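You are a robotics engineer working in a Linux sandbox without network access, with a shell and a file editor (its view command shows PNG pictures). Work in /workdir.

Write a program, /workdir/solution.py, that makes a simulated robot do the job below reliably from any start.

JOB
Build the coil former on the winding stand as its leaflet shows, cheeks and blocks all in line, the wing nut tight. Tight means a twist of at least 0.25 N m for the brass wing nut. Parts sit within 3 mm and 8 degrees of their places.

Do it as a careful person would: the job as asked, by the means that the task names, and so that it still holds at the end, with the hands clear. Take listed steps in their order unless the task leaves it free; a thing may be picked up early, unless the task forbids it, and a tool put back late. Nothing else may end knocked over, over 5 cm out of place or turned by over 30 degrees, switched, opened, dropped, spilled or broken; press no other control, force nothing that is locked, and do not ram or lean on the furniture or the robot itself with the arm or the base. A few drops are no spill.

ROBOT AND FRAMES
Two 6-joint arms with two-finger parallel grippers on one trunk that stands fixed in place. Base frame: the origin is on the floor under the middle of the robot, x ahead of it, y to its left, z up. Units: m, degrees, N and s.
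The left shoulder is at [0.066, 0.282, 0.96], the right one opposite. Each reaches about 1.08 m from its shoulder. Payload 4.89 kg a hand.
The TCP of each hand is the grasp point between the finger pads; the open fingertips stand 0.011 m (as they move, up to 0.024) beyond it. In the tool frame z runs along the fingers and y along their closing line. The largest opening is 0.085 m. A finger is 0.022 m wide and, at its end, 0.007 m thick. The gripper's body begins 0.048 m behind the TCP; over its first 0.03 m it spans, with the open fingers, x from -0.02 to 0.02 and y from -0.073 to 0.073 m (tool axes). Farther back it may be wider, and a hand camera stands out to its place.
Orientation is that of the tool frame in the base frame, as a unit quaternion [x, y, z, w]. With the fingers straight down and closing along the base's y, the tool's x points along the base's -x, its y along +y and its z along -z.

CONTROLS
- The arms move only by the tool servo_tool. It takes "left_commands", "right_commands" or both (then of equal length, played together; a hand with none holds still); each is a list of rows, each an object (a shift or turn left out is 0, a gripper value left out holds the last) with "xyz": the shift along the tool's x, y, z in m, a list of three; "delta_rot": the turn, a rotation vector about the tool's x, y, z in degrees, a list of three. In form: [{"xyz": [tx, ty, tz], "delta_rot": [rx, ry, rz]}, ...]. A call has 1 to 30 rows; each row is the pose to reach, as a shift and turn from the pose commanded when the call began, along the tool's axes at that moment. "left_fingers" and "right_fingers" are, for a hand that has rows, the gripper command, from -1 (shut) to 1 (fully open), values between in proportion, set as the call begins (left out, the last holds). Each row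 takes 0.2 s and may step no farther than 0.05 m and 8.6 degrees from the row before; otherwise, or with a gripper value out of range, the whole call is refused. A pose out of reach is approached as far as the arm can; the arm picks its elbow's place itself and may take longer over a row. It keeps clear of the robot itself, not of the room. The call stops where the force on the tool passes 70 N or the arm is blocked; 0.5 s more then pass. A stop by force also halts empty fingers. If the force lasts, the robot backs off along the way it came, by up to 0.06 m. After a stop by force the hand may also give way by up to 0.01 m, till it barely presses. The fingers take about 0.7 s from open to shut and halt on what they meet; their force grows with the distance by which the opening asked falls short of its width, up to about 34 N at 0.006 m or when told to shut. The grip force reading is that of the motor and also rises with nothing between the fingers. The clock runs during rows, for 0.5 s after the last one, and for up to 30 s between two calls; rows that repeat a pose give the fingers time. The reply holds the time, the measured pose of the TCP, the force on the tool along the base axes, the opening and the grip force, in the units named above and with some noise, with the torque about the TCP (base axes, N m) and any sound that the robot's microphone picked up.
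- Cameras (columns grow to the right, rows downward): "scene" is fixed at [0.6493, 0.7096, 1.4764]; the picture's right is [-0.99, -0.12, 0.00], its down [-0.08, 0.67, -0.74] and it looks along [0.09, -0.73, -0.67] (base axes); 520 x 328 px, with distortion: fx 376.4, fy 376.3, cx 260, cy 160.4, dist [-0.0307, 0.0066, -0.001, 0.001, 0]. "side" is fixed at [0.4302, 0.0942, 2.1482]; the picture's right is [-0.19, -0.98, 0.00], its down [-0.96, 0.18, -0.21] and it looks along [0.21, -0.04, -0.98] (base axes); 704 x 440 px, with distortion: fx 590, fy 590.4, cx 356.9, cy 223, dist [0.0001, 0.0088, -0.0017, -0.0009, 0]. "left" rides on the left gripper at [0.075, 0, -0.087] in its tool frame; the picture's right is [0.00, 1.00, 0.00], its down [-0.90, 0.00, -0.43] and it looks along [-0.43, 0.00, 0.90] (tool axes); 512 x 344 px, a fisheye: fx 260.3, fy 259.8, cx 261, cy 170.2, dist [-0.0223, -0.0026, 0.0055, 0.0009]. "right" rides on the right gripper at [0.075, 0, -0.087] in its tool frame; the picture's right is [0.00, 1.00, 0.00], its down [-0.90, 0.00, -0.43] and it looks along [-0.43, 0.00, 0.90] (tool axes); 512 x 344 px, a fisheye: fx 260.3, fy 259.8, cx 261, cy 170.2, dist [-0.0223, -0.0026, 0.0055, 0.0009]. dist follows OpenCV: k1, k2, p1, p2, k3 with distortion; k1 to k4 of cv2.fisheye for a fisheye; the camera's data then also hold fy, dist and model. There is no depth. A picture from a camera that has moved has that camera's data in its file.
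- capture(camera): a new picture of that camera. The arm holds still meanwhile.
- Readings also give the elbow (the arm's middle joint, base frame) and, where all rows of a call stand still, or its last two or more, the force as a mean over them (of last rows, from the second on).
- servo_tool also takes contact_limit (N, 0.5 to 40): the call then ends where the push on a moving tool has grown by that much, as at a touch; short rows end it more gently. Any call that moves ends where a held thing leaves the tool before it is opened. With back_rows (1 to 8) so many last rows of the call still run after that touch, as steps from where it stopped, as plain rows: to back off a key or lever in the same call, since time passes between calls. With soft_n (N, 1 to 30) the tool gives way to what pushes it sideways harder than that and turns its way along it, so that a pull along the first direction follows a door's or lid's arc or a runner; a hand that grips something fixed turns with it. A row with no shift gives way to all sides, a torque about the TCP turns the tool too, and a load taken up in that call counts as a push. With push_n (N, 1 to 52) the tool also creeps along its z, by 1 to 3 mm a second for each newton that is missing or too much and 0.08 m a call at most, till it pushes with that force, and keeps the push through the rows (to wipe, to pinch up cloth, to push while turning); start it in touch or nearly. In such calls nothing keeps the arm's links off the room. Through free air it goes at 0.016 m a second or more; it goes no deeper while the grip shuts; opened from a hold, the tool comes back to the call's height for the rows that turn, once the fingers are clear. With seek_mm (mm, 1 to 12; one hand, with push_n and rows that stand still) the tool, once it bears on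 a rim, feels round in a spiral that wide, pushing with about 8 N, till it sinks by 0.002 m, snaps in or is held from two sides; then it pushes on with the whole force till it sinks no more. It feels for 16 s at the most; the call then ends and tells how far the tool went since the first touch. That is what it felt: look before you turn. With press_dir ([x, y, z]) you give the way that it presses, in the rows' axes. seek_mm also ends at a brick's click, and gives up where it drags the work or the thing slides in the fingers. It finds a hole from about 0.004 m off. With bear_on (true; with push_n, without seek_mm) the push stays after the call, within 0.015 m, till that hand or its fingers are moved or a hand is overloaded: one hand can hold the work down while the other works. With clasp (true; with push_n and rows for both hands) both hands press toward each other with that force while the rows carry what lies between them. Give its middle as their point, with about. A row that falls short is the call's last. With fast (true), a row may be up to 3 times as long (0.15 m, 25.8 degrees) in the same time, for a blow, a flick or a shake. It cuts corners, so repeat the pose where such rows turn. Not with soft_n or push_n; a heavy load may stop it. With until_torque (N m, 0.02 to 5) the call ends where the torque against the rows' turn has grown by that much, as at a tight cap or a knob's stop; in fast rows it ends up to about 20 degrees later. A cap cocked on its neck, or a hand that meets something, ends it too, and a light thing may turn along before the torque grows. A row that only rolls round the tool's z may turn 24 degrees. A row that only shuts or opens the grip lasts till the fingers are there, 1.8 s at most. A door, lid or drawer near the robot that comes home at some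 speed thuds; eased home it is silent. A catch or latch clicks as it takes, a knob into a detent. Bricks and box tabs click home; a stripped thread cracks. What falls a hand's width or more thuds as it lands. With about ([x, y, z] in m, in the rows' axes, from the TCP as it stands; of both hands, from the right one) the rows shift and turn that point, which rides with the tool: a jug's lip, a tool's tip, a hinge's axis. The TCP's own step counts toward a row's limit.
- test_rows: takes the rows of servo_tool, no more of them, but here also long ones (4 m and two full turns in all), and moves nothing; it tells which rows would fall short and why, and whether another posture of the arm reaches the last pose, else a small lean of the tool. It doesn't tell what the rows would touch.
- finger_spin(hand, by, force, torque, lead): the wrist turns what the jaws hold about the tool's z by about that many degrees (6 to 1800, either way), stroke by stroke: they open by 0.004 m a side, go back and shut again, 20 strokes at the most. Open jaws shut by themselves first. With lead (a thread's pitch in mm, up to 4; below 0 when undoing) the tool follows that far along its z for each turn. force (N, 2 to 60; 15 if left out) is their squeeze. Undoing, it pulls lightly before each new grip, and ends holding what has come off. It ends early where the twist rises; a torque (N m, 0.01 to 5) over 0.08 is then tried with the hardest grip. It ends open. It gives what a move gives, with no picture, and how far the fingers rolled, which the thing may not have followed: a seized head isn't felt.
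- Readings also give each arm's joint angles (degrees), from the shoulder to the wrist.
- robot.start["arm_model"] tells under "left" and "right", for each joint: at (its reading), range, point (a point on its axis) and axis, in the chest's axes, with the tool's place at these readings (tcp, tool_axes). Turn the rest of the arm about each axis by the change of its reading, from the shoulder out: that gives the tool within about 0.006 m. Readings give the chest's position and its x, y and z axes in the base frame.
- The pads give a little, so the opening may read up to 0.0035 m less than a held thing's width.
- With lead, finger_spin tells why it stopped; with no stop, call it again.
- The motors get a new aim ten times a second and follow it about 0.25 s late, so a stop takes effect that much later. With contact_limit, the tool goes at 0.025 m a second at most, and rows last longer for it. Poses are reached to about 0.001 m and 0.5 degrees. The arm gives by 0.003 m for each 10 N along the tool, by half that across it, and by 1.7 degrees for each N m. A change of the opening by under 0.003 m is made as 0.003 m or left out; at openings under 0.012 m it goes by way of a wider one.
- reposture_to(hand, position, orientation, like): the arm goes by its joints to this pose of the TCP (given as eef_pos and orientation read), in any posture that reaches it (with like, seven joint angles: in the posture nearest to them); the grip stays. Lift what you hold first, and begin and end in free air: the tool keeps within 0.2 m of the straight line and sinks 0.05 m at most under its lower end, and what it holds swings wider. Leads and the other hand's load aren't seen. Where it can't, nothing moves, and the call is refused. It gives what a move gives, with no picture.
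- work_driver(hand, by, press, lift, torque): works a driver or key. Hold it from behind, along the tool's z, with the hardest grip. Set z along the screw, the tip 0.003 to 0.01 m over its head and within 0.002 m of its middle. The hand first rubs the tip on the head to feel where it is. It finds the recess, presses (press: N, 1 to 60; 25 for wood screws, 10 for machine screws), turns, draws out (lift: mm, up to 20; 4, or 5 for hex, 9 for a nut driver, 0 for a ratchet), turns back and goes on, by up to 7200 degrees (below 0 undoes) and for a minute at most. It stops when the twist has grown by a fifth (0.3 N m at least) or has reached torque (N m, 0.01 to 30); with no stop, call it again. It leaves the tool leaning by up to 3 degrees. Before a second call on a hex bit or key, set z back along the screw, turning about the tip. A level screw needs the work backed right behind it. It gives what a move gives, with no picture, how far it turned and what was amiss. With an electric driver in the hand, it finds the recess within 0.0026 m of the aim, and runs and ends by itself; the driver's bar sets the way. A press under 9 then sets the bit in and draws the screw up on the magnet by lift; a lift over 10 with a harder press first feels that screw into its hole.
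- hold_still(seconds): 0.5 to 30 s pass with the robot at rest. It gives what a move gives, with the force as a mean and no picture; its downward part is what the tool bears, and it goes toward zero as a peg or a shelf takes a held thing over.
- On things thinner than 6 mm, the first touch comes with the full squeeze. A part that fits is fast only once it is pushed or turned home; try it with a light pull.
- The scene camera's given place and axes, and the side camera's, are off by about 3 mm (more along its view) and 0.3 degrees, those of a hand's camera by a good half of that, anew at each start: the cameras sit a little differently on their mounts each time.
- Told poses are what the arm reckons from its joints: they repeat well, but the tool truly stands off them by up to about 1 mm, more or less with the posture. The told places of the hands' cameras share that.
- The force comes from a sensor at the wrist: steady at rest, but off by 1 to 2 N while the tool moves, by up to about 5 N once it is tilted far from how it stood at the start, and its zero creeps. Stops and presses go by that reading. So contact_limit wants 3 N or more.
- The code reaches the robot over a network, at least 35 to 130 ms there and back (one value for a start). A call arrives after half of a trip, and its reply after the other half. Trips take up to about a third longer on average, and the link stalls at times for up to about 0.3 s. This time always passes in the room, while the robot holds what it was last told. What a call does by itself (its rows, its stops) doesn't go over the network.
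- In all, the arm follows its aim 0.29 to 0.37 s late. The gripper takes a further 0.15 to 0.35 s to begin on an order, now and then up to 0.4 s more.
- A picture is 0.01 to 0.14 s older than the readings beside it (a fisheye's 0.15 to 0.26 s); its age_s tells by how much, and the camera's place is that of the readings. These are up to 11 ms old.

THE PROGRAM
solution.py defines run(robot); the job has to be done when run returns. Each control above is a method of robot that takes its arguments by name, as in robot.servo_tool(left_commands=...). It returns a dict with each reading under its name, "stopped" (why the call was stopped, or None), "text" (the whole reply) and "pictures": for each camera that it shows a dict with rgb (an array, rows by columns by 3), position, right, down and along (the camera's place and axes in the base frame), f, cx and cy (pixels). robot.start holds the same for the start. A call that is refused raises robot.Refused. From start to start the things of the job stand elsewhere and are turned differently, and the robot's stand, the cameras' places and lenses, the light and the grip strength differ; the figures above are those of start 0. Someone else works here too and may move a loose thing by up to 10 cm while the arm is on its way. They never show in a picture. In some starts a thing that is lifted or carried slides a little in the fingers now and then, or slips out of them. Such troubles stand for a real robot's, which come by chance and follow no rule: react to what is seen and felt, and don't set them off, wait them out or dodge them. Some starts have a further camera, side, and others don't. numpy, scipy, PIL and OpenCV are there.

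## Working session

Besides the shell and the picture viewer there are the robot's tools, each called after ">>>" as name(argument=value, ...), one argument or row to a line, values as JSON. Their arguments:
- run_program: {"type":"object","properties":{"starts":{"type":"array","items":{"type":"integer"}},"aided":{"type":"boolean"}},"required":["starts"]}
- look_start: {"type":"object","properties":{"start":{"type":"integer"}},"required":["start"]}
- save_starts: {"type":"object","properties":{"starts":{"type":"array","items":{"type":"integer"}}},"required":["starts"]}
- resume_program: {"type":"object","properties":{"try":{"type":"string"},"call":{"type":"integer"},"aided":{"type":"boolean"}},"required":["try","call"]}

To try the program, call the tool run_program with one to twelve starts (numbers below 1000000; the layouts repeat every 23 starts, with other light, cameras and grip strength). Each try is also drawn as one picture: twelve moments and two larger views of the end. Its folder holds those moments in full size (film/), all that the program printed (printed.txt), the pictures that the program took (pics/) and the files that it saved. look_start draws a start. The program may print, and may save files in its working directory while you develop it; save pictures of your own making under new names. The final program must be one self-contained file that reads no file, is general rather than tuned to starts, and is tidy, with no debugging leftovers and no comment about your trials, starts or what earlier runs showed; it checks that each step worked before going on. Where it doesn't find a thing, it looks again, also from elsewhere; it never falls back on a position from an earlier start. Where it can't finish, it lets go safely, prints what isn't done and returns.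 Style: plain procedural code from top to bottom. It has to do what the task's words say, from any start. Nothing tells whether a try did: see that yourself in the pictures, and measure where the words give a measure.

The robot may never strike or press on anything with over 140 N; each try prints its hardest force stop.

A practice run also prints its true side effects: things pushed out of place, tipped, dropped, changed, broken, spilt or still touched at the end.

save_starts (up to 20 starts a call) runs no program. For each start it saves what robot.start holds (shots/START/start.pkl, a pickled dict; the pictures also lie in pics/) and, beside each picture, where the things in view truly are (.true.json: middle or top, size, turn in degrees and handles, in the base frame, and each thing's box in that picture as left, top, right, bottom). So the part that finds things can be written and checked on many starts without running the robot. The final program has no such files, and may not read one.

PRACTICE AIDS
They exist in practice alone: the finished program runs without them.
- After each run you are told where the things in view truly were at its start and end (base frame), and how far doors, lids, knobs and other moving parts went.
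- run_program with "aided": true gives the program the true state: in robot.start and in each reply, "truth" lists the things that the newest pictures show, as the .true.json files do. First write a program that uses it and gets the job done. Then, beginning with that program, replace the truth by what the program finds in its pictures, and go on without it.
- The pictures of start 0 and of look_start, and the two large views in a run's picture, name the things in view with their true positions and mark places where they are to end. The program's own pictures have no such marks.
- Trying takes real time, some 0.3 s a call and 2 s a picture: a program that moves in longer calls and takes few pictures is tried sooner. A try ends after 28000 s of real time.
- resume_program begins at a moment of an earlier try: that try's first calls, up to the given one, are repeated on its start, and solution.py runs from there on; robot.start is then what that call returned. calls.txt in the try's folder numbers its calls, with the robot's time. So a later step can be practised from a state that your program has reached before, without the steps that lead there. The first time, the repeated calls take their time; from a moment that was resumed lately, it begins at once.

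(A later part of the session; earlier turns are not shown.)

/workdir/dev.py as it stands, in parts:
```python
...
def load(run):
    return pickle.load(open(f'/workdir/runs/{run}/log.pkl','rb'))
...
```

>>> run_program(
  starts=[9201,9202,9205,9207,9209,9210,9212,9213,9216,9218,9219,9222],
)

```text
start 9201: the program ran to its end; ended at 839 s after 322 calls; force stops 0; side effects: none; picture: runs/034_start9201/film.png
truly, at the start (base frame, m): large former cheek middle [0.876, 0.254, 0.75], turned -22.0 degrees; large former block middle [0.831, -0.135, 0.736], turned -91.0 degrees; large former cheek middle [0.688, 0.207, 0.75], turned -20.0 degrees; medium former block middle [0.942, -0.164, 0.736], turned -5.0 degrees; medium former cheek middle [0.726, 0.31, 0.75], turned -18.0 degrees; small former block middle [0.765, -0.039, 0.736], turned 158.0 degrees; small former cheek middle [0.838, 0.151, 0.75], turned -16.0 degrees; steel clamp collar middle [0.745, -0.216, 0.735], turned 77.0 degrees; brass wing nut middle [0.891, -0.323, 0.742], turned 48.0 degrees; blue bearing carton middle [0.73, -0.47, 0.738], turned -82.0 degrees
truly, at the end (base frame, m): large former cheek middle [0.85, 0.01, 0.782], turned -90.0 degrees; large former block middle [0.85, 0.009, 0.791], turned 90.0 degrees; large former cheek middle [0.85, 0.009, 0.8], turned 90.0 degrees; medium former block middle [0.85, 0.009, 0.809], turned 90.0 degrees; medium former cheek middle [0.85, 0.009, 0.818], turned 90.0 degrees; small former block middle [0.85, 0.009, 0.827], turned -90.0 degrees; small former cheek middle [0.85, 0.009, 0.836], turned 90.0 degrees; steel clamp collar middle [0.85, 0.01, 0.844], turned -6.0 degrees; brass wing nut middle [0.85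, 0.01, 0.863], turned 123.0 degrees
truly, parts that move: brown spares mailer left inner wall turns from 90 (shut) to 0 (open) degrees: -0 at the start, -0 to -0 on the way, -0 at the end; brown spares mailer left wall top turns from 90 (shut) to 0 (open) degrees: -0 at the start, -0 to -0 on the way, -0 at the end; brown spares mailer left back ear turns from 90 (shut) to 0 (open) degrees: 0 at the start, 0 to 0 on the way, 0 at the end; brown spares mailer left lid wing turns from 90 (shut) to 0 (open) degrees: 0 at the start, 0 to 0 on the way, 0 at the end; brown spares mailer left outer wall turns from 90 (shut) to 0 (open) degrees: -0 at the start, -0 to -0 on the way, -0 at the end
The coil former is built and its wing nut is tight.

start 9202: the program ran to its end; ended at 856 s after 337 calls; force stops 0; side effects: none; picture: runs/034_start9202/film.png
truly, at the start (base frame, m): large former cheek middle [0.914, 0.276, 0.75], turned -15.0 degrees; large former block middle [0.847, -0.109, 0.736], turned 28.0 degrees; large former cheek middle [0.733, 0.205, 0.75], turned -13.0 degrees; medium former block middle [0.895, -0.393, 0.736], turned -166.0 degrees; medium former cheek middle [0.758, 0.312, 0.75], turned -11.0 degrees; small former block middle [0.883, -0.227, 0.736], turned -47.0 degrees; small former cheek middle [0.889, 0.169, 0.75], turned -9.0 degrees; steel clamp collar middle [0.733, -0.052, 0.735], turned -76.0 degrees; brass wing nut middle [0.8, -0.281, 0.742], turned -76.0 degrees
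truly, at the end (base frame, m): large former cheek middle [0.85, 0.01, 0.782], turned -90.0 degrees; large former block middle [0.85, 0.01, 0.791], turned -90.0 degrees; large former cheek middle [0.85, 0.01, 0.8], turned 90.0 degrees; medium former block middle [0.85, 0.01, 0.809], turned 89.0 degrees; medium former cheek middle [0.85, 0.01, 0.818], turned 89.0 degrees; small former block middle [0.85, 0.01, 0.827], turned 89.0 degrees; small former cheek middle [0.85, 0.01, 0.836], turned -92.0 degrees; steel clamp collar middle [0.85, 0.01, 0.844], turned 140.0 degrees; brass wing nut middle [0.85, 0.01, 0.863], turned 121.0 degrees
truly, parts that move: brown spares mailer left inner wall turns from 90 (shut) to 0 (open) degrees: -0 at the start, -0 to -0 on the way, -0 at the end; brown spares mailer left wall top turns from 90 (shut) to 0 (open) degrees: -0 at the start, -0 to -0 on the way, -0 at the end; brown spares mailer left back ear turns from 90 (shut) to 0 (open) degrees: 0 at the start, 0 to 0 on the way, 0 at the end; brown spares mailer left lid wing turns from 90 (shut) to 0 (open) degrees: 0 at the start, 0 to 0 on the way, 0 at the end; brown spares mailer left outer wall turns from 90 (shut) to 0 (open) degrees: -0 at the start, -0 to -0 on the way, -0 at the end
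The coil former is built and its wing nut is tight.

start 9205: the program ran to its end; ended at 827 s after 318 calls; force stops 0; side effects: none; picture: runs/034_start9205/film.png
truly, at the start (base frame, m): large former cheek middle [0.845, 0.277, 0.75], turned 25.0 degrees; large former block middle [1.009, -0.265, 0.736], turned 125.0 degrees; large former cheek middle [0.752, 0.107, 0.75], turned 27.0 degrees; medium former block middle [0.776, -0.213, 0.736], turned 92.0 degrees; medium former cheek middle [0.702, 0.205, 0.75], turned 29.0 degrees; small former block middle [0.687, -0.104, 0.736], turned 52.0 degrees; small former cheek middle [0.895, 0.179, 0.75], turned 31.0 degrees; steel clamp collar middle [0.818, -0.108, 0.735], turned -38.0 degrees; brass wing nut middle [0.834, -0.232, 0.742], turned -74.0 degrees
truly, at the end (base frame, m): large former cheek middle [0.85, 0.01, 0.782], turned -90.0 degrees; large former block middle [0.85, 0.01, 0.791], turned -90.0 degrees; large former cheek middle [0.85, 0.01, 0.8], turned -90.0 degrees; medium former block middle [0.85, 0.01, 0.809], turned 89.0 degrees; medium former cheek middle [0.85, 0.01, 0.818], turned 91.0 degrees; small former block middle [0.85, 0.01, 0.827], turned 90.0 degrees; small former cheek middle [0.85, 0.01, 0.836], turned -90.0 degrees; steel clamp collar middle [0.85, 0.01, 0.844], turned -40.0 degrees; brass wing nut middle [0.85, 0.01, 0.863], turned 135.0 degrees
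truly, parts that move: brown spares mailer left inner wall turns from 90 (shut) to 0 (open) degrees: -0 at the start, -0 to -0 on the way, -0 at the end; brown spares mailer left lid wing turns from 90 (shut) to 0 (open) degrees: 0 at the start, 0 to 0 on the way, 0 at the end; brown spares mailer left back ear turns from 90 (shut) to 0 (open) degrees: 0 at the start, 0 to 0 on the way, 0 at the end; brown spares mailer left wall top turns from 90 (shut) to 0 (open) degrees: -0 at the start, -0 to -0 on the way, -0 at the end; brown spares mailer left outer wall turns from 90 (shut) to 0 (open) degrees: -0 at the start, -0 to -0 on the way, -0 at the end
The coil former is built and its wing nut is tight.

start 9207: the program ran to its end; ended at 875 s after 352 calls; force stops 0; side effects: none; picture: runs/034_start9207/film.png
truly, at the start (base frame, m): large former cheek middle [0.84, 0.351, 0.75], turned 17.0 degrees; large former block middle [0.717, -0.313, 0.736], turned 172.0 degrees; large former cheek middle [0.724, 0.195, 0.75], turned 19.0 degrees; medium former block middle [0.674, 0.009, 0.736], turned 48.0 degrees; medium former cheek middle [0.689, 0.3, 0.75], turned 21.0 degrees; small former block middle [1.007, -0.317, 0.736], turned 114.0 degrees; small former cheek middle [0.875, 0.247, 0.75], turned 23.0 degrees; steel clamp collar middle [0.971, -0.119, 0.735], turned -150.0 degrees; brass wing nut middle [0.75, -0.133, 0.742], turned -17.0 degrees
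truly, at the end (base frame, m): large former cheek middle [0.85, 0.06, 0.782], turned 90.0 degrees; large former block middle [0.85, 0.06, 0.791], turned 90.0 degrees; large former cheek middle [0.85, 0.06, 0.8], turned 90.0 degrees; medium former block middle [0.85, 0.06, 0.809], turned -90.0 degrees; medium former cheek middle [0.85, 0.06, 0.818], turned 90.0 degrees; small former block middle [0.85, 0.06, 0.827], turned -90.0 degrees; small former cheek middle [0.85, 0.06, 0.836], turned -90.0 degrees; steel clamp collar middle [0.85, 0.06, 0.844], turned -130.0 degrees; brass wing nut middle [0.85, 0.06, 0.863], turned 116.0 degrees
truly, parts that move: brown spares mailer left inner wall turns from 90 (shut) to 0 (open) degrees: -0 at the start, -0 to -0 on the way, -0 at the end; brown spares mailer left wall top turns from 90 (shut) to 0 (open) degrees: -0 at the start, -0 to -0 on the way, -0 at the end; brown spares mailer left outer wall turns from 90 (shut) to 0 (open) degrees: -0 at the start, -0 to -0 on the way, -0 at the end; brown spares mailer left front ear turns from 90 (shut) to 0 (open) degrees: -0 at the start, -0 to -0 on the way, -0 at the end; brown spares mailer left back ear turns from 90 (shut) to 0 (open) degrees: 0 at the start, 0 to 0 on the way, 0 at the end; brown spares mailer left lid wing turns from 90 (shut) to 0 (open) degrees: 0 at the start, 0 to 0 on the way, 0 at the end
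The coil former is built and its wing nut is tight.

start 9209: the program ran to its end; ended at 928 s after 373 calls; force stops 0; side effects: none; picture: runs/034_start9209/film.png
truly, at the start (base frame, m): large former cheek middle [0.875, 0.208, 0.75], turned -1.0 degrees; large former block middle [0.909, -0.252, 0.736], turned 107.0 degrees; large former cheek middle [0.717, 0.095, 0.75], turned 1.0 degrees; medium former block middle [0.93, -0.006, 0.736], turned 143.0 degrees; medium former cheek middle [0.715, 0.205, 0.75], turned 3.0 degrees; small former block middle [0.671, -0.33, 0.736], turned -83.0 degrees; small former cheek middle [0.877, 0.098, 0.75], turned 5.0 degrees; steel clamp collar middle [0.715, 0.006, 0.735], turned -159.0 degrees; brass wing nut middle [0.77, -0.245, 0.742], turned -54.0 degrees
truly, at the end (base frame, m): large former cheek middle [0.85, -0.091, 0.782], turned -89.0 degrees; large former block middle [0.85, -0.09, 0.791], turned -90.0 degrees; large former cheek middle [0.85, -0.09, 0.8], turned 90.0 degrees; medium former block middle [0.85, -0.09, 0.809], turned -91.0 degrees; medium former cheek middle [0.85, -0.09, 0.818], turned 90.0 degrees; small former block middle [0.85, -0.091, 0.827], turned -90.0 degrees; small former cheek middle [0.85, -0.091, 0.836], turned 90.0 degrees; steel clamp collar middle [0.85, -0.09, 0.844], turned -1.0 degrees; brass wing nut middle [0.85, -0.09, 0.863], turned 84.0 degrees
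truly, parts that move: brown spares mailer left inner wall turns from 90 (shut) to 0 (open) degrees: -0 at the start, -0 to -0 on the way, -0 at the end; brown spares mailer left wall top turns from 90 (shut) to 0 (open) degrees: -0 at the start, -0 to -0 on the way, -0 at the end; brown spares mailer left outer wall turns from 90 (shut) to 0 (open) degrees: -0 at the start, -0 to -0 on the way, -0 at the end; brown spares mailer left front ear turns from 90 (shut) to 0 (open) degrees: -0 at the start, -0 to -0 on the way, -0 at the end; brown spares mailer left back ear turns from 90 (shut) to 0 (open) degrees: 0 at the start, 0 to 0 on the way, 0 at the end
The coil former is built and its wing nut is tight.

start 9210: the program ran to its end; ended at 897 s after 366 calls; force stops 0; side effects: none; picture: runs/034_start9210/film.png
truly, at the start (base frame, m): large former cheek middle [0.886, 0.309, 0.75], turned -3.0 degrees; large former block middle [0.75, -0.256, 0.736], turned 153.0 degrees; large former cheek middle [0.725, 0.202, 0.75], turned -1.0 degrees; medium former block middle [0.739, 0.072, 0.736], turned 8.0 degrees; medium former cheek middle [0.727, 0.312, 0.75], turned 1.0 degrees; small former block middle [0.725, -0.077, 0.736], turned 170.0 degrees; small former cheek middle [0.885, 0.199, 0.75], turned 3.0 degrees; steel clamp collar middle [0.729, 0.009, 0.735], turned 30.0 degrees; brass wing nut middle [0.894, -0.145, 0.742], turned -174.0 degrees
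truly, at the end (base frame, m): large former cheek middle [0.85, 0.06, 0.782], turned -90.0 degrees; large former block middle [0.85, 0.059, 0.791], turned 90.0 degrees; large former cheek middle [0.85, 0.06, 0.8], turned 90.0 degrees; medium former block middle [0.85, 0.06, 0.809], turned -90.0 degrees; medium former cheek middle [0.85, 0.06, 0.818], turned 90.0 degrees; small former block middle [0.85, 0.059, 0.827], turned 90.0 degrees; small former cheek middle [0.85, 0.06, 0.836], turned 91.0 degrees; steel clamp collar middle [0.85, 0.06, 0.844], turned 20.0 degrees; brass wing nut middle [0.85, 0.06, 0.863], turned 160.0 degrees
truly, parts that move: brown spares mailer left inner wall turns from 90 (shut) to 0 (open) degrees: -0 at the start, -0 to -0 on the way, -0 at the end; brown spares mailer left wall top turns from 90 (shut) to 0 (open) degrees: -0 at the start, -0 to -0 on the way, -0 at the end; brown spares mailer left outer wall turns from 90 (shut) to 0 (open) degrees: -0 at the start, -0 to -0 on the way, -0 at the end; brown spares mailer left back ear turns from 90 (shut) to 0 (open) degrees: 0 at the start, 0 to 0 on the way, 0 at the end; brown spares mailer left front ear turns from 90 (shut) to 0 (open) degrees: -0 at the start, -0 to -0 on the way, -0 at the end
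The coil former is built and its wing nut is tight.

start 9212: the program ran to its end; ended at 851 s after 342 calls; force stops 0; side effects: none; picture: runs/034_start9212/film.png
truly, at the start (base frame, m): large former cheek middle [0.858, 0.32, 0.75], turned 7.0 degrees; large former block middle [0.833, -0.143, 0.736], turned -7.0 degrees; large former cheek middle [0.717, 0.186, 0.75], turned 9.0 degrees; medium former block middle [0.984, -0.275, 0.736], turned -65.0 degrees; medium former cheek middle [0.7, 0.295, 0.75], turned 11.0 degrees; small former block middle [0.665, -0.171, 0.736], turned -137.0 degrees; small former cheek middle [0.875, 0.211, 0.75], turned 13.0 degrees; steel clamp collar middle [0.727, -0.018, 0.735], turned -61.0 degrees; brass wing nut middle [0.807, -0.368, 0.742], turned 172.0 degrees; ribbed parts board middle [0.788, 0.253, 0.739], turned -81.0 degrees
truly, at the end (base frame, m): large former cheek middle [0.85, 0.01, 0.782], turned -90.0 degrees; large former block middle [0.85, 0.01, 0.791], turned -89.0 degrees; large former cheek middle [0.85, 0.009, 0.8], turned 90.0 degrees; medium former block middle [0.85, 0.009, 0.809], turned -90.0 degrees; medium former cheek middle [0.85, 0.009, 0.818], turned 90.0 degrees; small former block middle [0.85, 0.01, 0.827], turned -89.0 degrees; small former cheek middle [0.85, 0.009, 0.836], turned 90.0 degrees; steel clamp collar middle [0.85, 0.01, 0.844], turned 89.0 degrees; brass wing nut middle [0.85, 0.01, 0.863], turned 82.0 degrees
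truly, parts that move: brown spares mailer left inner wall turns from 90 (shut) to 0 (open) degrees: -0 at the start, -0 to -0 on the way, -0 at the end; brown spares mailer left wall top turns from 90 (shut) to 0 (open) degrees: -0 at the start, -0 to -0 on the way, -0 at the end; brown spares mailer left outer wall turns from 90 (shut) to 0 (open) degrees: -0 at the start, -0 to -0 on the way, -0 at the end; brown spares mailer left back ear turns from 90 (shut) to 0 (open) degrees: 0 at the start, 0 to 0 on the way, 0 at the end; brown spares mailer left lid wing turns from 90 (shut) to 0 (open) degrees: 0 at the start, 0 to 0 on the way, 0 at the end
The coil former is built and its wing nut is tight.

start 9213: the program ran to its end; ended at 783 s after 315 calls; force stops 0; side effects: none; picture: runs/034_start9213/film.png
truly, at the start (base frame, m): large former cheek middle [0.851, 0.322, 0.75], turned 5.0 degrees; large former block middle [0.741, 0.037, 0.736], turned 108.0 degrees; large former cheek middle [0.706, 0.192, 0.75], turned 7.0 degrees; medium former block middle [0.689, -0.188, 0.736], turned -75.0 degrees; medium former cheek middle [0.692, 0.302, 0.75], turned 9.0 degrees; small former block middle [0.775, -0.215, 0.736], turned -38.0 degrees; small former cheek middle [0.864, 0.213, 0.75], turned 11.0 degrees; steel clamp collar middle [0.723, -0.354, 0.735], turned -75.0 degrees; brass wing nut middle [0.879, -0.211, 0.742], turned -32.0 degrees; ribbed parts board middle [0.778, 0.257, 0.739], turned -83.0 degrees
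truly, at the end (base frame, m): large former cheek middle [0.85, 0.06, 0.782], turned -90.0 degrees; large former block middle [0.85, 0.06, 0.791], turned -90.0 degrees; large former cheek middle [0.85, 0.06, 0.8], turned 90.0 degrees; medium former block middle [0.85, 0.06, 0.809], turned -90.0 degrees; medium former cheek middle [0.85, 0.06, 0.818], turned 90.0 degrees; small former block middle [0.85, 0.06, 0.827], turned -90.0 degrees; small former cheek middle [0.85, 0.06, 0.836], turned 90.0 degrees; steel clamp collar middle [0.85, 0.06, 0.844], turned 116.0 degrees; brass wing nut middle [0.85, 0.06, 0.863], turned 168.0 degrees
truly, parts that move: brown spares mailer left inner wall turns from 90 (shut) to 0 (open) degrees: -0 at the start, -0 to -0 on the way, -0 at the end; brown spares mailer left wall top turns from 90 (shut) to 0 (open) degrees: -0 at the start, -0 to -0 on the way, -0 at the end; brown spares mailer left outer wall turns from 90 (shut) to 0 (open) degrees: -0 at the start, -0 to -0 on the way, -0 at the end; brown spares mailer left front ear turns from 90 (shut) to 0 (open) degrees: -0 at the start, -0 to -0 on the way, -0 at the end; brown spares mailer left back ear turns from 90 (shut) to 0 (open) degrees: 0 at the start, 0 to 0 on the way, 0 at the end
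The coil former is built and its wing nut is tight.

start 9216: the program ran to its end; ended at 823 s after 325 calls; force stops 0; side effects: none; picture: runs/034_start9216/film.png
truly, at the start (base frame, m): large former cheek middle [0.88, 0.21, 0.75], turned -10.0 degrees; large former block middle [0.75, -0.47, 0.736], turned 94.0 degrees; large former cheek middle [0.707, 0.123, 0.75], turned -8.0 degrees; medium former block middle [0.854, -0.385, 0.736], turned -176.0 degrees; medium former cheek middle [0.722, 0.232, 0.75], turned -6.0 degrees; small former block middle [0.707, -0.025, 0.736], turned 56.0 degrees; small former cheek middle [0.865, 0.101, 0.75], turned -4.0 degrees; steel clamp collar middle [0.871, -0.271, 0.735], turned 99.0 degrees; brass wing nut middle [0.731, -0.294, 0.742], turned 173.0 degrees; ribbed parts board middle [0.794, 0.167, 0.739], turned -98.0 degrees
truly, at the end (base frame, m): large former cheek middle [0.85, -0.09, 0.782], turned -90.0 degrees; large former block middle [0.85, -0.091, 0.791], turned -90.0 degrees; large former cheek middle [0.85, -0.091, 0.8], turned 90.0 degrees; medium former block middle [0.85, -0.091, 0.809], turned 90.0 degrees; medium former cheek middle [0.85, -0.091, 0.818], turned 90.0 degrees; small former block middle [0.85, -0.091, 0.827], turned -90.0 degrees; small former cheek middle [0.85, -0.091, 0.836], turned 90.0 degrees; steel clamp collar middle [0.85, -0.09, 0.844], turned -51.0 degrees; brass wing nut middle [0.85, -0.09, 0.863], turned 128.0 degrees
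truly, parts that move: brown spares mailer left inner wall turns from 90 (shut) to 0 (open) degrees: -0 at the start, -0 to -0 on the way, -0 at the end; brown spares mailer left wall top turns from 90 (shut) to 0 (open) degrees: -0 at the start, -0 to -0 on the way, -0 at the end; brown spares mailer left outer wall turns from 90 (shut) to 0 (open) degrees: -0 at the start, -0 to -0 on the way, -0 at the end; brown spares mailer left back ear turns from 90 (shut) to 0 (open) degrees: 0 at the start, 0 to 0 on the way, 0 at the end; brown spares mailer left front ear turns from 90 (shut) to 0 (open) degrees: -0 at the start, -0 to -0 on the way, -0 at the end; brown spares mailer left lid wing turns from 90 (shut) to 0 (open) degrees: 0 at the start, 0 to 0 on the way, 0 at the end
The coil former is built and its wing nut is tight.

start 9218: the program ran to its end; ended at 815 s after 327 calls; force stops 0; side effects: none; picture: runs/034_start9218/film.png
truly, at the start (base frame, m): large former cheek middle [0.923, 0.231, 0.75], turned -5.0 degrees; large former block middle [0.894, -0.251, 0.736], turned 4.0 degrees; large former cheek middle [0.757, 0.131, 0.75], turned -3.0 degrees; medium former block middle [0.931, -0.155, 0.736], turned 109.0 degrees; medium former cheek middle [0.763, 0.24, 0.75], turned -1.0 degrees; small former block middle [0.694, -0.092, 0.736], turned -27.0 degrees; small former cheek middle [0.916, 0.122, 0.75], turned 1.0 degrees; steel clamp collar middle [0.841, -0.434, 0.735], turned -150.0 degrees; brass wing nut middle [0.717, -0.185, 0.742], turned 37.0 degrees
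truly, at the end (base frame, m): large former cheek middle [0.85, -0.09, 0.782], turned -90.0 degrees; large former block middle [0.85, -0.09, 0.791], turned 90.0 degrees; large former cheek middle [0.85, -0.09, 0.8], turned 90.0 degrees; medium former block middle [0.85, -0.09, 0.809], turned 90.0 degrees; medium former cheek middle [0.85, -0.09, 0.818], turned 90.0 degrees; small former block middle [0.85, -0.09, 0.827], turned -90.0 degrees; small former cheek middle [0.85, -0.09, 0.836], turned -90.0 degrees; steel clamp collar middle [0.85, -0.09, 0.844], turned 6.0 degrees; brass wing nut middle [0.85, -0.09, 0.863], turned 129.0 degrees
truly, parts that move: brown spares mailer left inner wall turns from 90 (shut) to 0 (open) degrees: -0 at the start, -0 to -0 on the way, -0 at the end; brown spares mailer left back ear turns from 90 (shut) to 0 (open) degrees: 0 at the start, 0 to 0 on the way, 0 at the end; brown spares mailer left outer wall turns from 90 (shut) to 0 (open) degrees: -0 at the start, -0 to -0 on the way, -0 at the end; brown spares mailer left lid wing turns from 90 (shut) to 0 (open) degrees: 0 at the start, 0 to 0 on the way, 0 at the end; brown spares mailer left wall top turns from 90 (shut) to 0 (open) degrees: -0 at the start, -0 to -0 on the way, -0 at the end
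The coil former is built and its wing nut is tight.

start 9219: the program ran to its end; ended at 796 s after 320 calls; force stops 0; side effects: none; picture: runs/034_start9219/film.png
truly, at the start (base frame, m): large former cheek middle [0.831, 0.276, 0.75], turned 20.0 degrees; large former block middle [0.704, -0.035, 0.736], turned 172.0 degrees; large former cheek middle [0.723, 0.115, 0.75], turned 22.0 degrees; medium former block middle [0.839, -0.186, 0.736], turned 158.0 degrees; medium former cheek middle [0.682, 0.217, 0.75], turned 24.0 degrees; small former block middle [0.691, -0.192, 0.736], turned -31.0 degrees; small former cheek middle [0.872, 0.174, 0.75], turned 26.0 degrees; steel clamp collar middle [0.976, 0.009, 0.735], turned -103.0 degrees; brass wing nut middle [0.828, -0.289, 0.742], turned -41.0 degrees; blue bearing carton middle [0.73, -0.47, 0.738], turned -82.0 degrees
truly, at the end (base frame, m): large former cheek middle [0.85, 0.01, 0.782], turned 90.0 degrees; large former block middle [0.85, 0.009, 0.791], turned 90.0 degrees; large former cheek middle [0.85, 0.01, 0.8], turned 90.0 degrees; medium former block middle [0.85, 0.009, 0.809], turned -90.0 degrees; medium former cheek middle [0.85, 0.01, 0.818], turned 89.0 degrees; small former block middle [0.85, 0.009, 0.827], turned -90.0 degrees; small former cheek middle [0.85, 0.01, 0.836], turned -90.0 degrees; steel clamp collar middle [0.85, 0.01, 0.844], turned -140.0 degrees; brass wing nut middle [0.85, 0.01, 0.863], turned 113.0 degrees
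truly, parts that move: brown spares mailer left inner wall turns from 90 (shut) to 0 (open) degrees: -0 at the start, -0 to -0 on the way, -0 at the end; brown spares mailer left wall top turns from 90 (shut) to 0 (open) degrees: -0 at the start, -0 to -0 on the way, -0 at the end; brown spares mailer left outer wall turns from 90 (shut) to 0 (open) degrees: -0 at the start, -0 to -0 on the way, -0 at the end; brown spares mailer left back ear turns from 90 (shut) to 0 (open) degrees: 0 at the start, 0 to 0 on the way, 0 at the end
The coil former is built and its wing nut is tight.

start 9222: the program ran to its end; ended at 831 s after 330 calls; force stops 0; side effects: none; picture: runs/034_start9222/film.png
truly, at the start (base frame, m): large former cheek middle [0.876, 0.277, 0.75], turned -7.0 degrees; large former block middle [0.832, -0.377, 0.736], turned -4.0 degrees; large former cheek middle [0.707, 0.181, 0.75], turned -5.0 degrees; medium former block middle [0.773, -0.06, 0.736], turned -79.0 degrees; medium former cheek middle [0.716, 0.291, 0.75], turned -3.0 degrees; small former block middle [0.784, -0.233, 0.736], turned 48.0 degrees; small former cheek middle [0.867, 0.168, 0.75], turned -1.0 degrees; steel clamp collar middle [0.764, 0.046, 0.735], turned 98.0 degrees; brass wing nut middle [0.678, -0.268, 0.742], turned -71.0 degrees
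truly, at the end (base frame, m): large former cheek middle [0.85, 0.01, 0.782], turned -91.0 degrees; large former block middle [0.85, 0.01, 0.791], turned -90.0 degrees; large former cheek middle [0.85, 0.01, 0.8], turned 91.0 degrees; medium former block middle [0.85, 0.01, 0.809], turned -90.0 degrees; medium former cheek middle [0.85, 0.01, 0.818], turned 90.0 degrees; small former block middle [0.85, 0.01, 0.827], turned 91.0 degrees; small former cheek middle [0.85, 0.01, 0.836], turned 90.0 degrees; steel clamp collar middle [0.85, 0.01, 0.844], turned -40.0 degrees; brass wing nut middle [0.85, 0.01, 0.863], turned 117.0 degrees
truly, parts that move: brown spares mailer left inner wall turns from 90 (shut) to 0 (open) degrees: -0 at the start, -0 to -0 on the way, -0 at the end; brown spares mailer left wall top turns from 90 (shut) to 0 (open) degrees: -0 at the start, -0 to -0 on the way, -0 at the end; brown spares mailer left back ear turns from 90 (shut) to 0 (open) degrees: 0 at the start, 0 to 0 on the way, 0 at the end; brown spares mailer left outer wall turns from 90 (shut) to 0 (open) degrees: -0 at the start, -0 to -0 on the way, -0 at the end; brown spares mailer left lid wing turns from 90 (shut) to 0 (open) degrees: 0 at the start, 0 to 0 on the way, 0 at the end; brown spares mailer left front ear turns from 90 (shut) to 0 (open) degrees: -0 at the start, -0 to -0 on the way, -0 at the end
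The coil former is built and its wing nut is tight.
```

```bash
cd /workdir && md5sum solution.py runs/034_start9209/solution.py; ls runs/034_start9209; sed -n '1,3p;70,76p' runs/034_start9209/calls.txt | cut -c1-260; for r in runs/034_*; do echo $r $(grep -c -i -E 'left the tool|held thing' $r/calls.txt) $(grep -c -i thud $r/calls.txt) $(ls $r/pics 2>/dev/null | grep -c png); done
```

```text
f6559317050f6f5c0c7e3c9d90477036  solution.py
f6559317050f6f5c0c7e3c9d90477036  runs/034_start9209/solution.py
calls.txt
film
film.png
pics
printed.txt
solution.py
1 1.7 s servo_tool
2 3.6 s servo_tool
3 5.0 s servo_tool
70 160.7 s capture
71 162.2 s servo_tool
72 169.2 s servo_tool
73 170.1 s servo_tool
74 172.0 s servo_tool
75 172.9 s servo_tool
76 179.7 s servo_tool
runs/034_start9201 0 0 47
runs/034_start9202 0 0 50
runs/034_start9205 0 0 48
runs/034_start9207 0 0 55
runs/034_start9209 0 0 52
runs/034_start9210 0 0 51
runs/034_start9212 0 0 51
runs/034_start9213 0 0 46
runs/034_start9216 0 0 48
runs/034_start9218 0 0 48
runs/034_start9219 0 0 47
runs/034_start9222 0 0 48
```

View /workdir/runs/034_start9209/film.png

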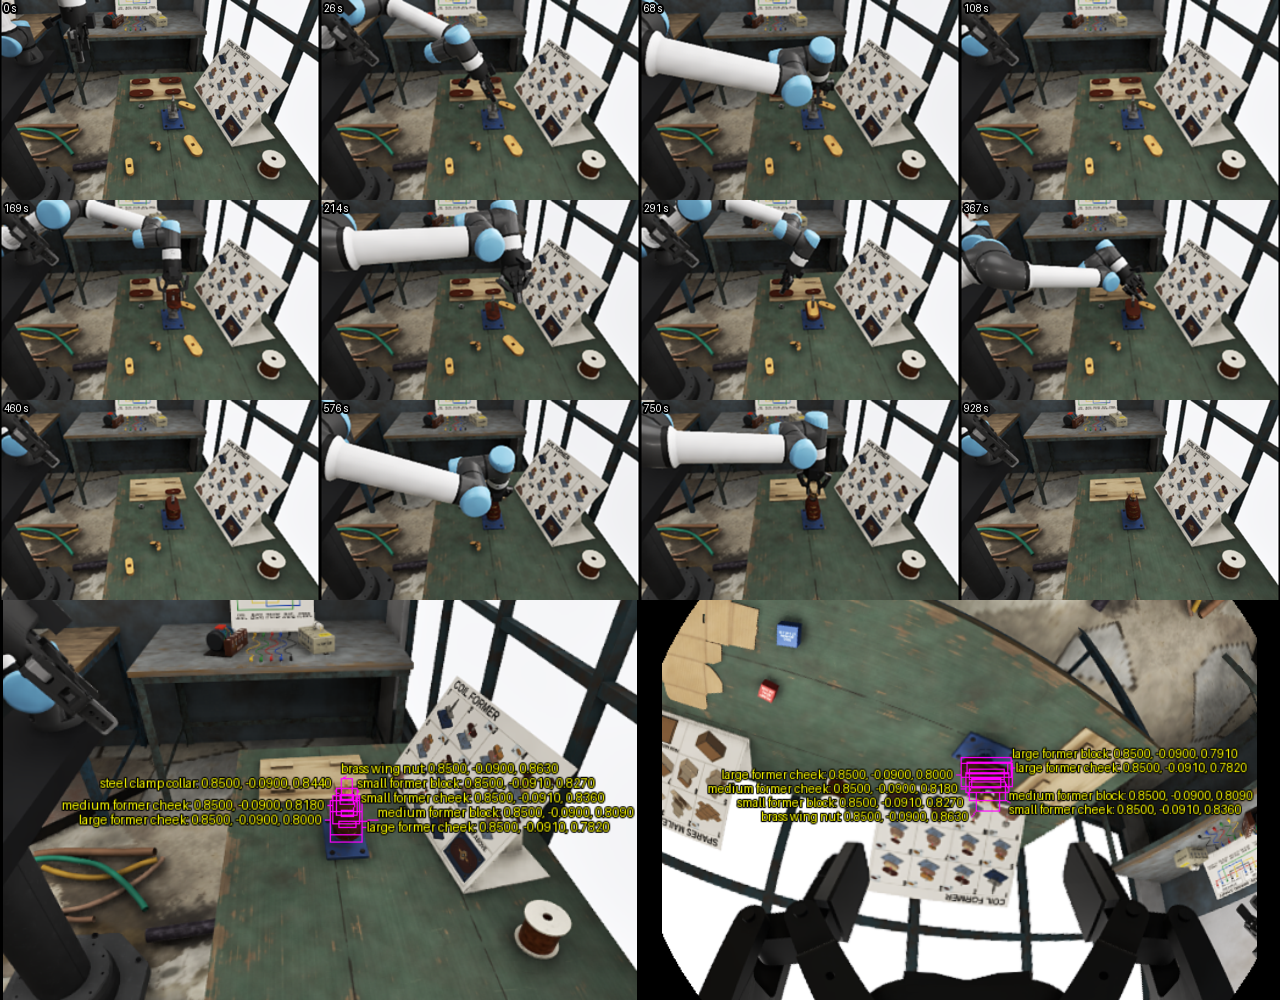

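```bash
cd /workdir && ls runs/034_start9209/pics | sed -n '41,46p' && cat > t_slips.py <<'E'
import glob,json,os,numpy as np
# per run: kind of each hand picture after the survey, with the number of calls since the one before
for r in sorted(glob.glob('runs/034_*')):
    caps=[int(l.split()[0]) for l in open(r+'/calls.txt') if 'capture' in l]
    js=[f for f in sorted(glob.glob(r+'/pics/*.json')) if not os.path.basename(f).startswith('000') and 'true' not in f]
    out=[]
    for k,(c,f) in enumerate(zip(caps,js)):
        if k<16: continue
        d=json.load(open(f)); z=d['position'][2]
        out.append(f"{k}:{os.path.basename(f).split('_')[1][0]}{z*100-73:.0f}+{c-caps[k-1]}")
    print(r[-4:],len(caps),len(js),' '.join(out))
E
python3 t_slips.py
```

```text
063_right.json
063_right.png
066_right.json
066_right.png
071_left.json
071_left.png
9201 43 43 16:r38+3 17:l38+4 18:l38+3 19:r26+4 20:l18+5 21:l29+7 22:r17+12 23:r30+8 24:l18+12 25:l29+7 26:r17+12 27:r30+8 28:l18+11 29:l29+7 30:r17+11 31:r30+8 32:r18+10 33:r29+8 34:r18+9 35:r30+7 36:r11+8 37:r28+8 38:r25+4 39:l25+7 40:l25+4 41:l25+81 42:l25+4
9202 46 46 16:r38+3 17:l38+4 18:l38+3 19:l15+4 20:l18+4 21:l29+7 22:l17+11 23:l30+8 24:l18+10 25:l29+7 26:r17+11 27:r25+4 28:r18+4 29:r30+7 30:l18+11 31:l29+7 32:r18+11 33:r30+8 34:l11+11 35:l21+7 36:r17+14 37:l17+6 38:l30+8 39:r8+10 40:r30+7 41:r27+4 42:l25+7 43:l25+4 44:l25+81 45:l25+4
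9205 44 44 16:r38+3 17:l38+4 18:l38+3 19:l18+4 20:l29+8 21:r17+12 22:r30+8 23:l18+12 24:l29+8 25:l17+10 26:l30+7 27:l18+9 28:l29+7 29:l17+11 30:l30+7 31:l17+10 32:l18+3 33:l29+8 34:r18+11 35:r30+7 36:r30+3 37:r8+8 38:r30+7 39:r27+4 40:l25+7 41:l25+4 42:l25+79 43:l25+4
9207 51 51 16:r38+3 17:l38+4 18:l38+3 19:r26+4 20:l18+5 21:l29+7 22:l30+3 23:r17+12 24:r30+7 25:l18+12 26:l29+7 27:l17+10 28:l25+10 29:l17+4 30:l30+8 31:l18+9 32:l29+7 33:r17+11 34:r30+8 35:l16+11 36:l18+4 37:l29+8 38:r18+11 39:r30+7 40:r8+8 41:r30+8 42:r27+4 43:r30+4 44:r27+4 45:r30+4 46:r27+4 47:l25+7 48:l25+3 49:l25+78 50:l25+3
9209 48 48 16:r38+3 17:r38+3 18:l38+4 19:l11+4 20:l21+7 21:r17+15 22:r25+10 23:r17+4 24:r30+8 25:r30+3 26:l18+12 27:l29+7 28:l29+11 29:r17+12 30:r30+8 31:l18+11 32:l29+7 33:r18+11 34:r30+7 35:r18+10 36:r29+8 37:r29+10 38:r29+15 39:r18+10 40:r30+8 41:r8+8 42:r30+7 43:r27+4 44:r25+6 45:r25+3 46:r25+84 47:r25+3
9210 47 47 16:r38+3 17:l38+4 18:l38+3 19:l11+4 20:l21+7 21:l21+13 22:r17+16 23:r30+7 24:l18+12 25:l29+7 26:l17+11 27:l30+8 28:l18+9 29:l29+7 30:r18+11 31:r30+7 32:l15+11 33:l27+7 34:l17+9 35:l25+9 36:l17+4 37:l30+7 38:r12+10 39:r28+7 40:r25+4 41:l25+7 42:l25+3 43:l25+86 44:l25+3 45:l25+17 46:l25+3
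9212 47 47 16:r38+3 17:l38+4 18:l38+3 19:r26+4 20:l11+5 21:l21+7 22:l17+10 23:l30+8 24:l18+10 25:l29+7 26:r18+12 27:r23+10 28:r18+4 29:r30+7 30:l18+11 31:l29+7 32:l17+9 33:r25+5 34:l17+5 35:l30+7 36:l17+9 37:l27+7 38:r18+11 39:r30+8 40:r8+8 41:r30+7 42:r27+4 43:l25+7 44:l25+4 45:l25+85 46:l25+4
9213 42 42 16:r38+3 17:l38+4 18:l38+3 19:l11+4 20:l21+7 21:r17+16 22:r30+8 23:l18+12 24:l29+7 25:l17+10 26:l30+7 27:l18+9 28:l29+7 29:r18+11 30:r30+7 31:l17+14 32:l27+7 33:r18+11 34:r30+8 35:r8+8 36:r30+7 37:r27+4 38:l25+7 39:l25+3 40:l25+78 41:l25+3
9216 44 44 16:r38+3 17:r38+3 18:l38+4 19:l11+4 20:l21+7 21:r17+14 22:r25+4 23:r17+4 24:r30+8 25:l18+12 26:l28+7 27:r17+12 28:r29+7 29:l18+11 30:l29+7 31:r18+11 32:r30+7 33:r19+10 34:r29+8 35:r18+13 36:r30+8 37:r8+8 38:r30+7 39:r27+4 40:r25+6 41:r25+3 42:r25+80 43:r25+3
9218 44 44 16:r38+3 17:r38+3 18:l38+4 19:l11+4 20:l21+7 21:l21+11 22:r10+12 23:r22+7 24:l18+12 25:l28+7 26:r16+12 27:r28+7 28:l18+11 29:l29+7 30:r18+11 31:r30+7 32:l11+11 33:l11+3 34:l21+7 35:r18+11 36:r30+8 37:r8+9 38:r30+8 39:r27+4 40:r25+6 41:r25+3 42:r25+79 43:r25+3
9219 43 43 16:r38+3 17:l38+4 18:l38+3 19:l18+4 20:l29+7 21:r17+12 22:r30+7 23:l18+12 24:l29+7 25:r17+12 26:r30+8 27:l18+11 28:l29+7 29:r18+11 30:r30+7 31:l17+11 32:l18+4 33:l29+8 34:l17+9 35:l30+7 36:r8+10 37:r30+7 38:r27+4 39:l25+7 40:l25+4 41:l25+80 42:l25+4
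9222 44 44 16:r38+3 17:l38+4 18:l38+3 19:l9+4 20:l19+7 21:r17+12 22:r30+7 23:l18+12 24:l29+7 25:r18+12 26:r30+7 27:l18+11 28:l29+7 29:l29+3 30:r18+11 31:r30+7 32:r18+10 33:r29+8 34:r29+10 35:l17+12 36:l30+8 37:r8+10 38:r30+7 39:r27+4 40:l25+7 41:l25+4 42:l25+79 43:l25+4
```

```bash
cd /workdir && cat > t_slips2.py <<'E'
import glob,os,cv2,numpy as np
rows=[]
for r,k in (('9207',27),('9209',21),('9210',34),('9212',26)):
    d=f'runs/034_start{r}'; fs=[f for f in sorted(glob.glob(d+'/pics/*.png')) if not os.path.basename(f).startswith('000')]
    ims=[cv2.resize(cv2.imread(f),None,fx=.75,fy=.75) for f in fs[k:k+3]]; cv2.putText(ims[0],r,(5,20),0,.7,(0,255,255),2); rows.append(np.hstack(ims))
    a,b=[int(os.path.basename(f)[:3]) for f in fs[k:k+2]]; t=[float(l.split()[1]) for l in open(d+'/calls.txt')]
    print(r,np.diff(t[a-1:b]).round(1))
cv2.imwrite('v/slips.png',np.vstack(rows))
for d,a,b in (('033_start9217',105,114),('033_start9217',149,159),('033_start9214',221,230)):
    t=[float(l.split()[1]) for l in open(f'runs/{d}/calls.txt')]; print(d,np.diff(t[a-1:b]).round(1))
E
python3 t_slips2.py
```

```text
9207 [2.2 2.3 3.2 1.9 1.1 0.1 1.4 2.5 1.7 1.6 4.6]
9209 [2.7 1.1 0.  2.2 1.  0.  1.6 6.8 6.7 3.8 1.8]
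9210 [1.6 5.6 1.1 0.1 1.6 3.3 1.1 0.1 1.8 1.4]
9212 [2.3 5.  1.8 1.7 3.3 1.1 0.1 1.3 2.4 2.3 1.5]
033_start9217 [1.4 2.6 2.  1.6 1.4 1.9 2.4 1.1 0.2]
033_start9217 [0.1 2.5 1.  6.5 5.  1.8 1.5 2.2 1.1 0.1]
033_start9214 [1.7 2.5 2.  1.5 1.4 3.7 2.2 1.1 0.1]
```

View /workdir/v/slips.png

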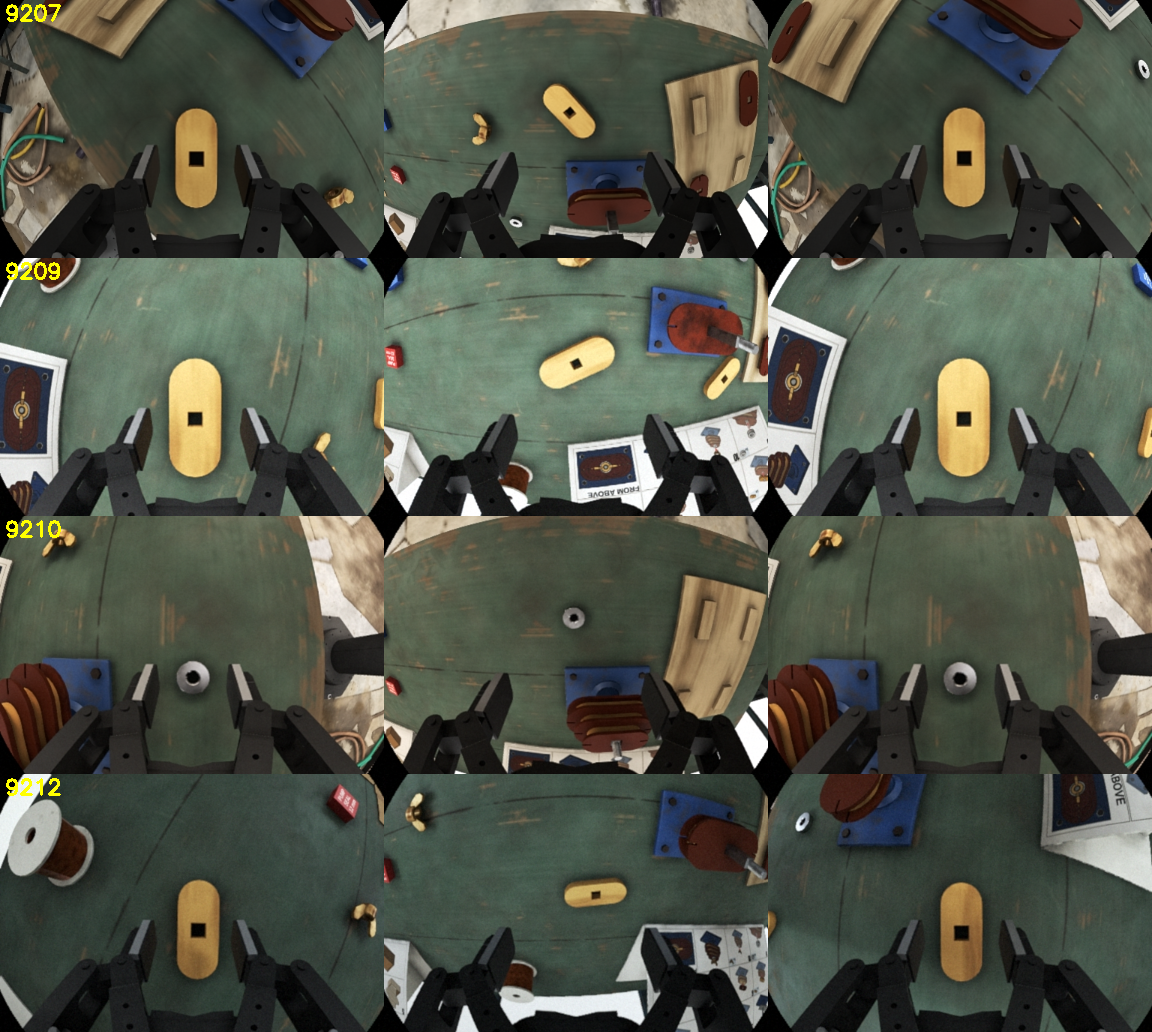

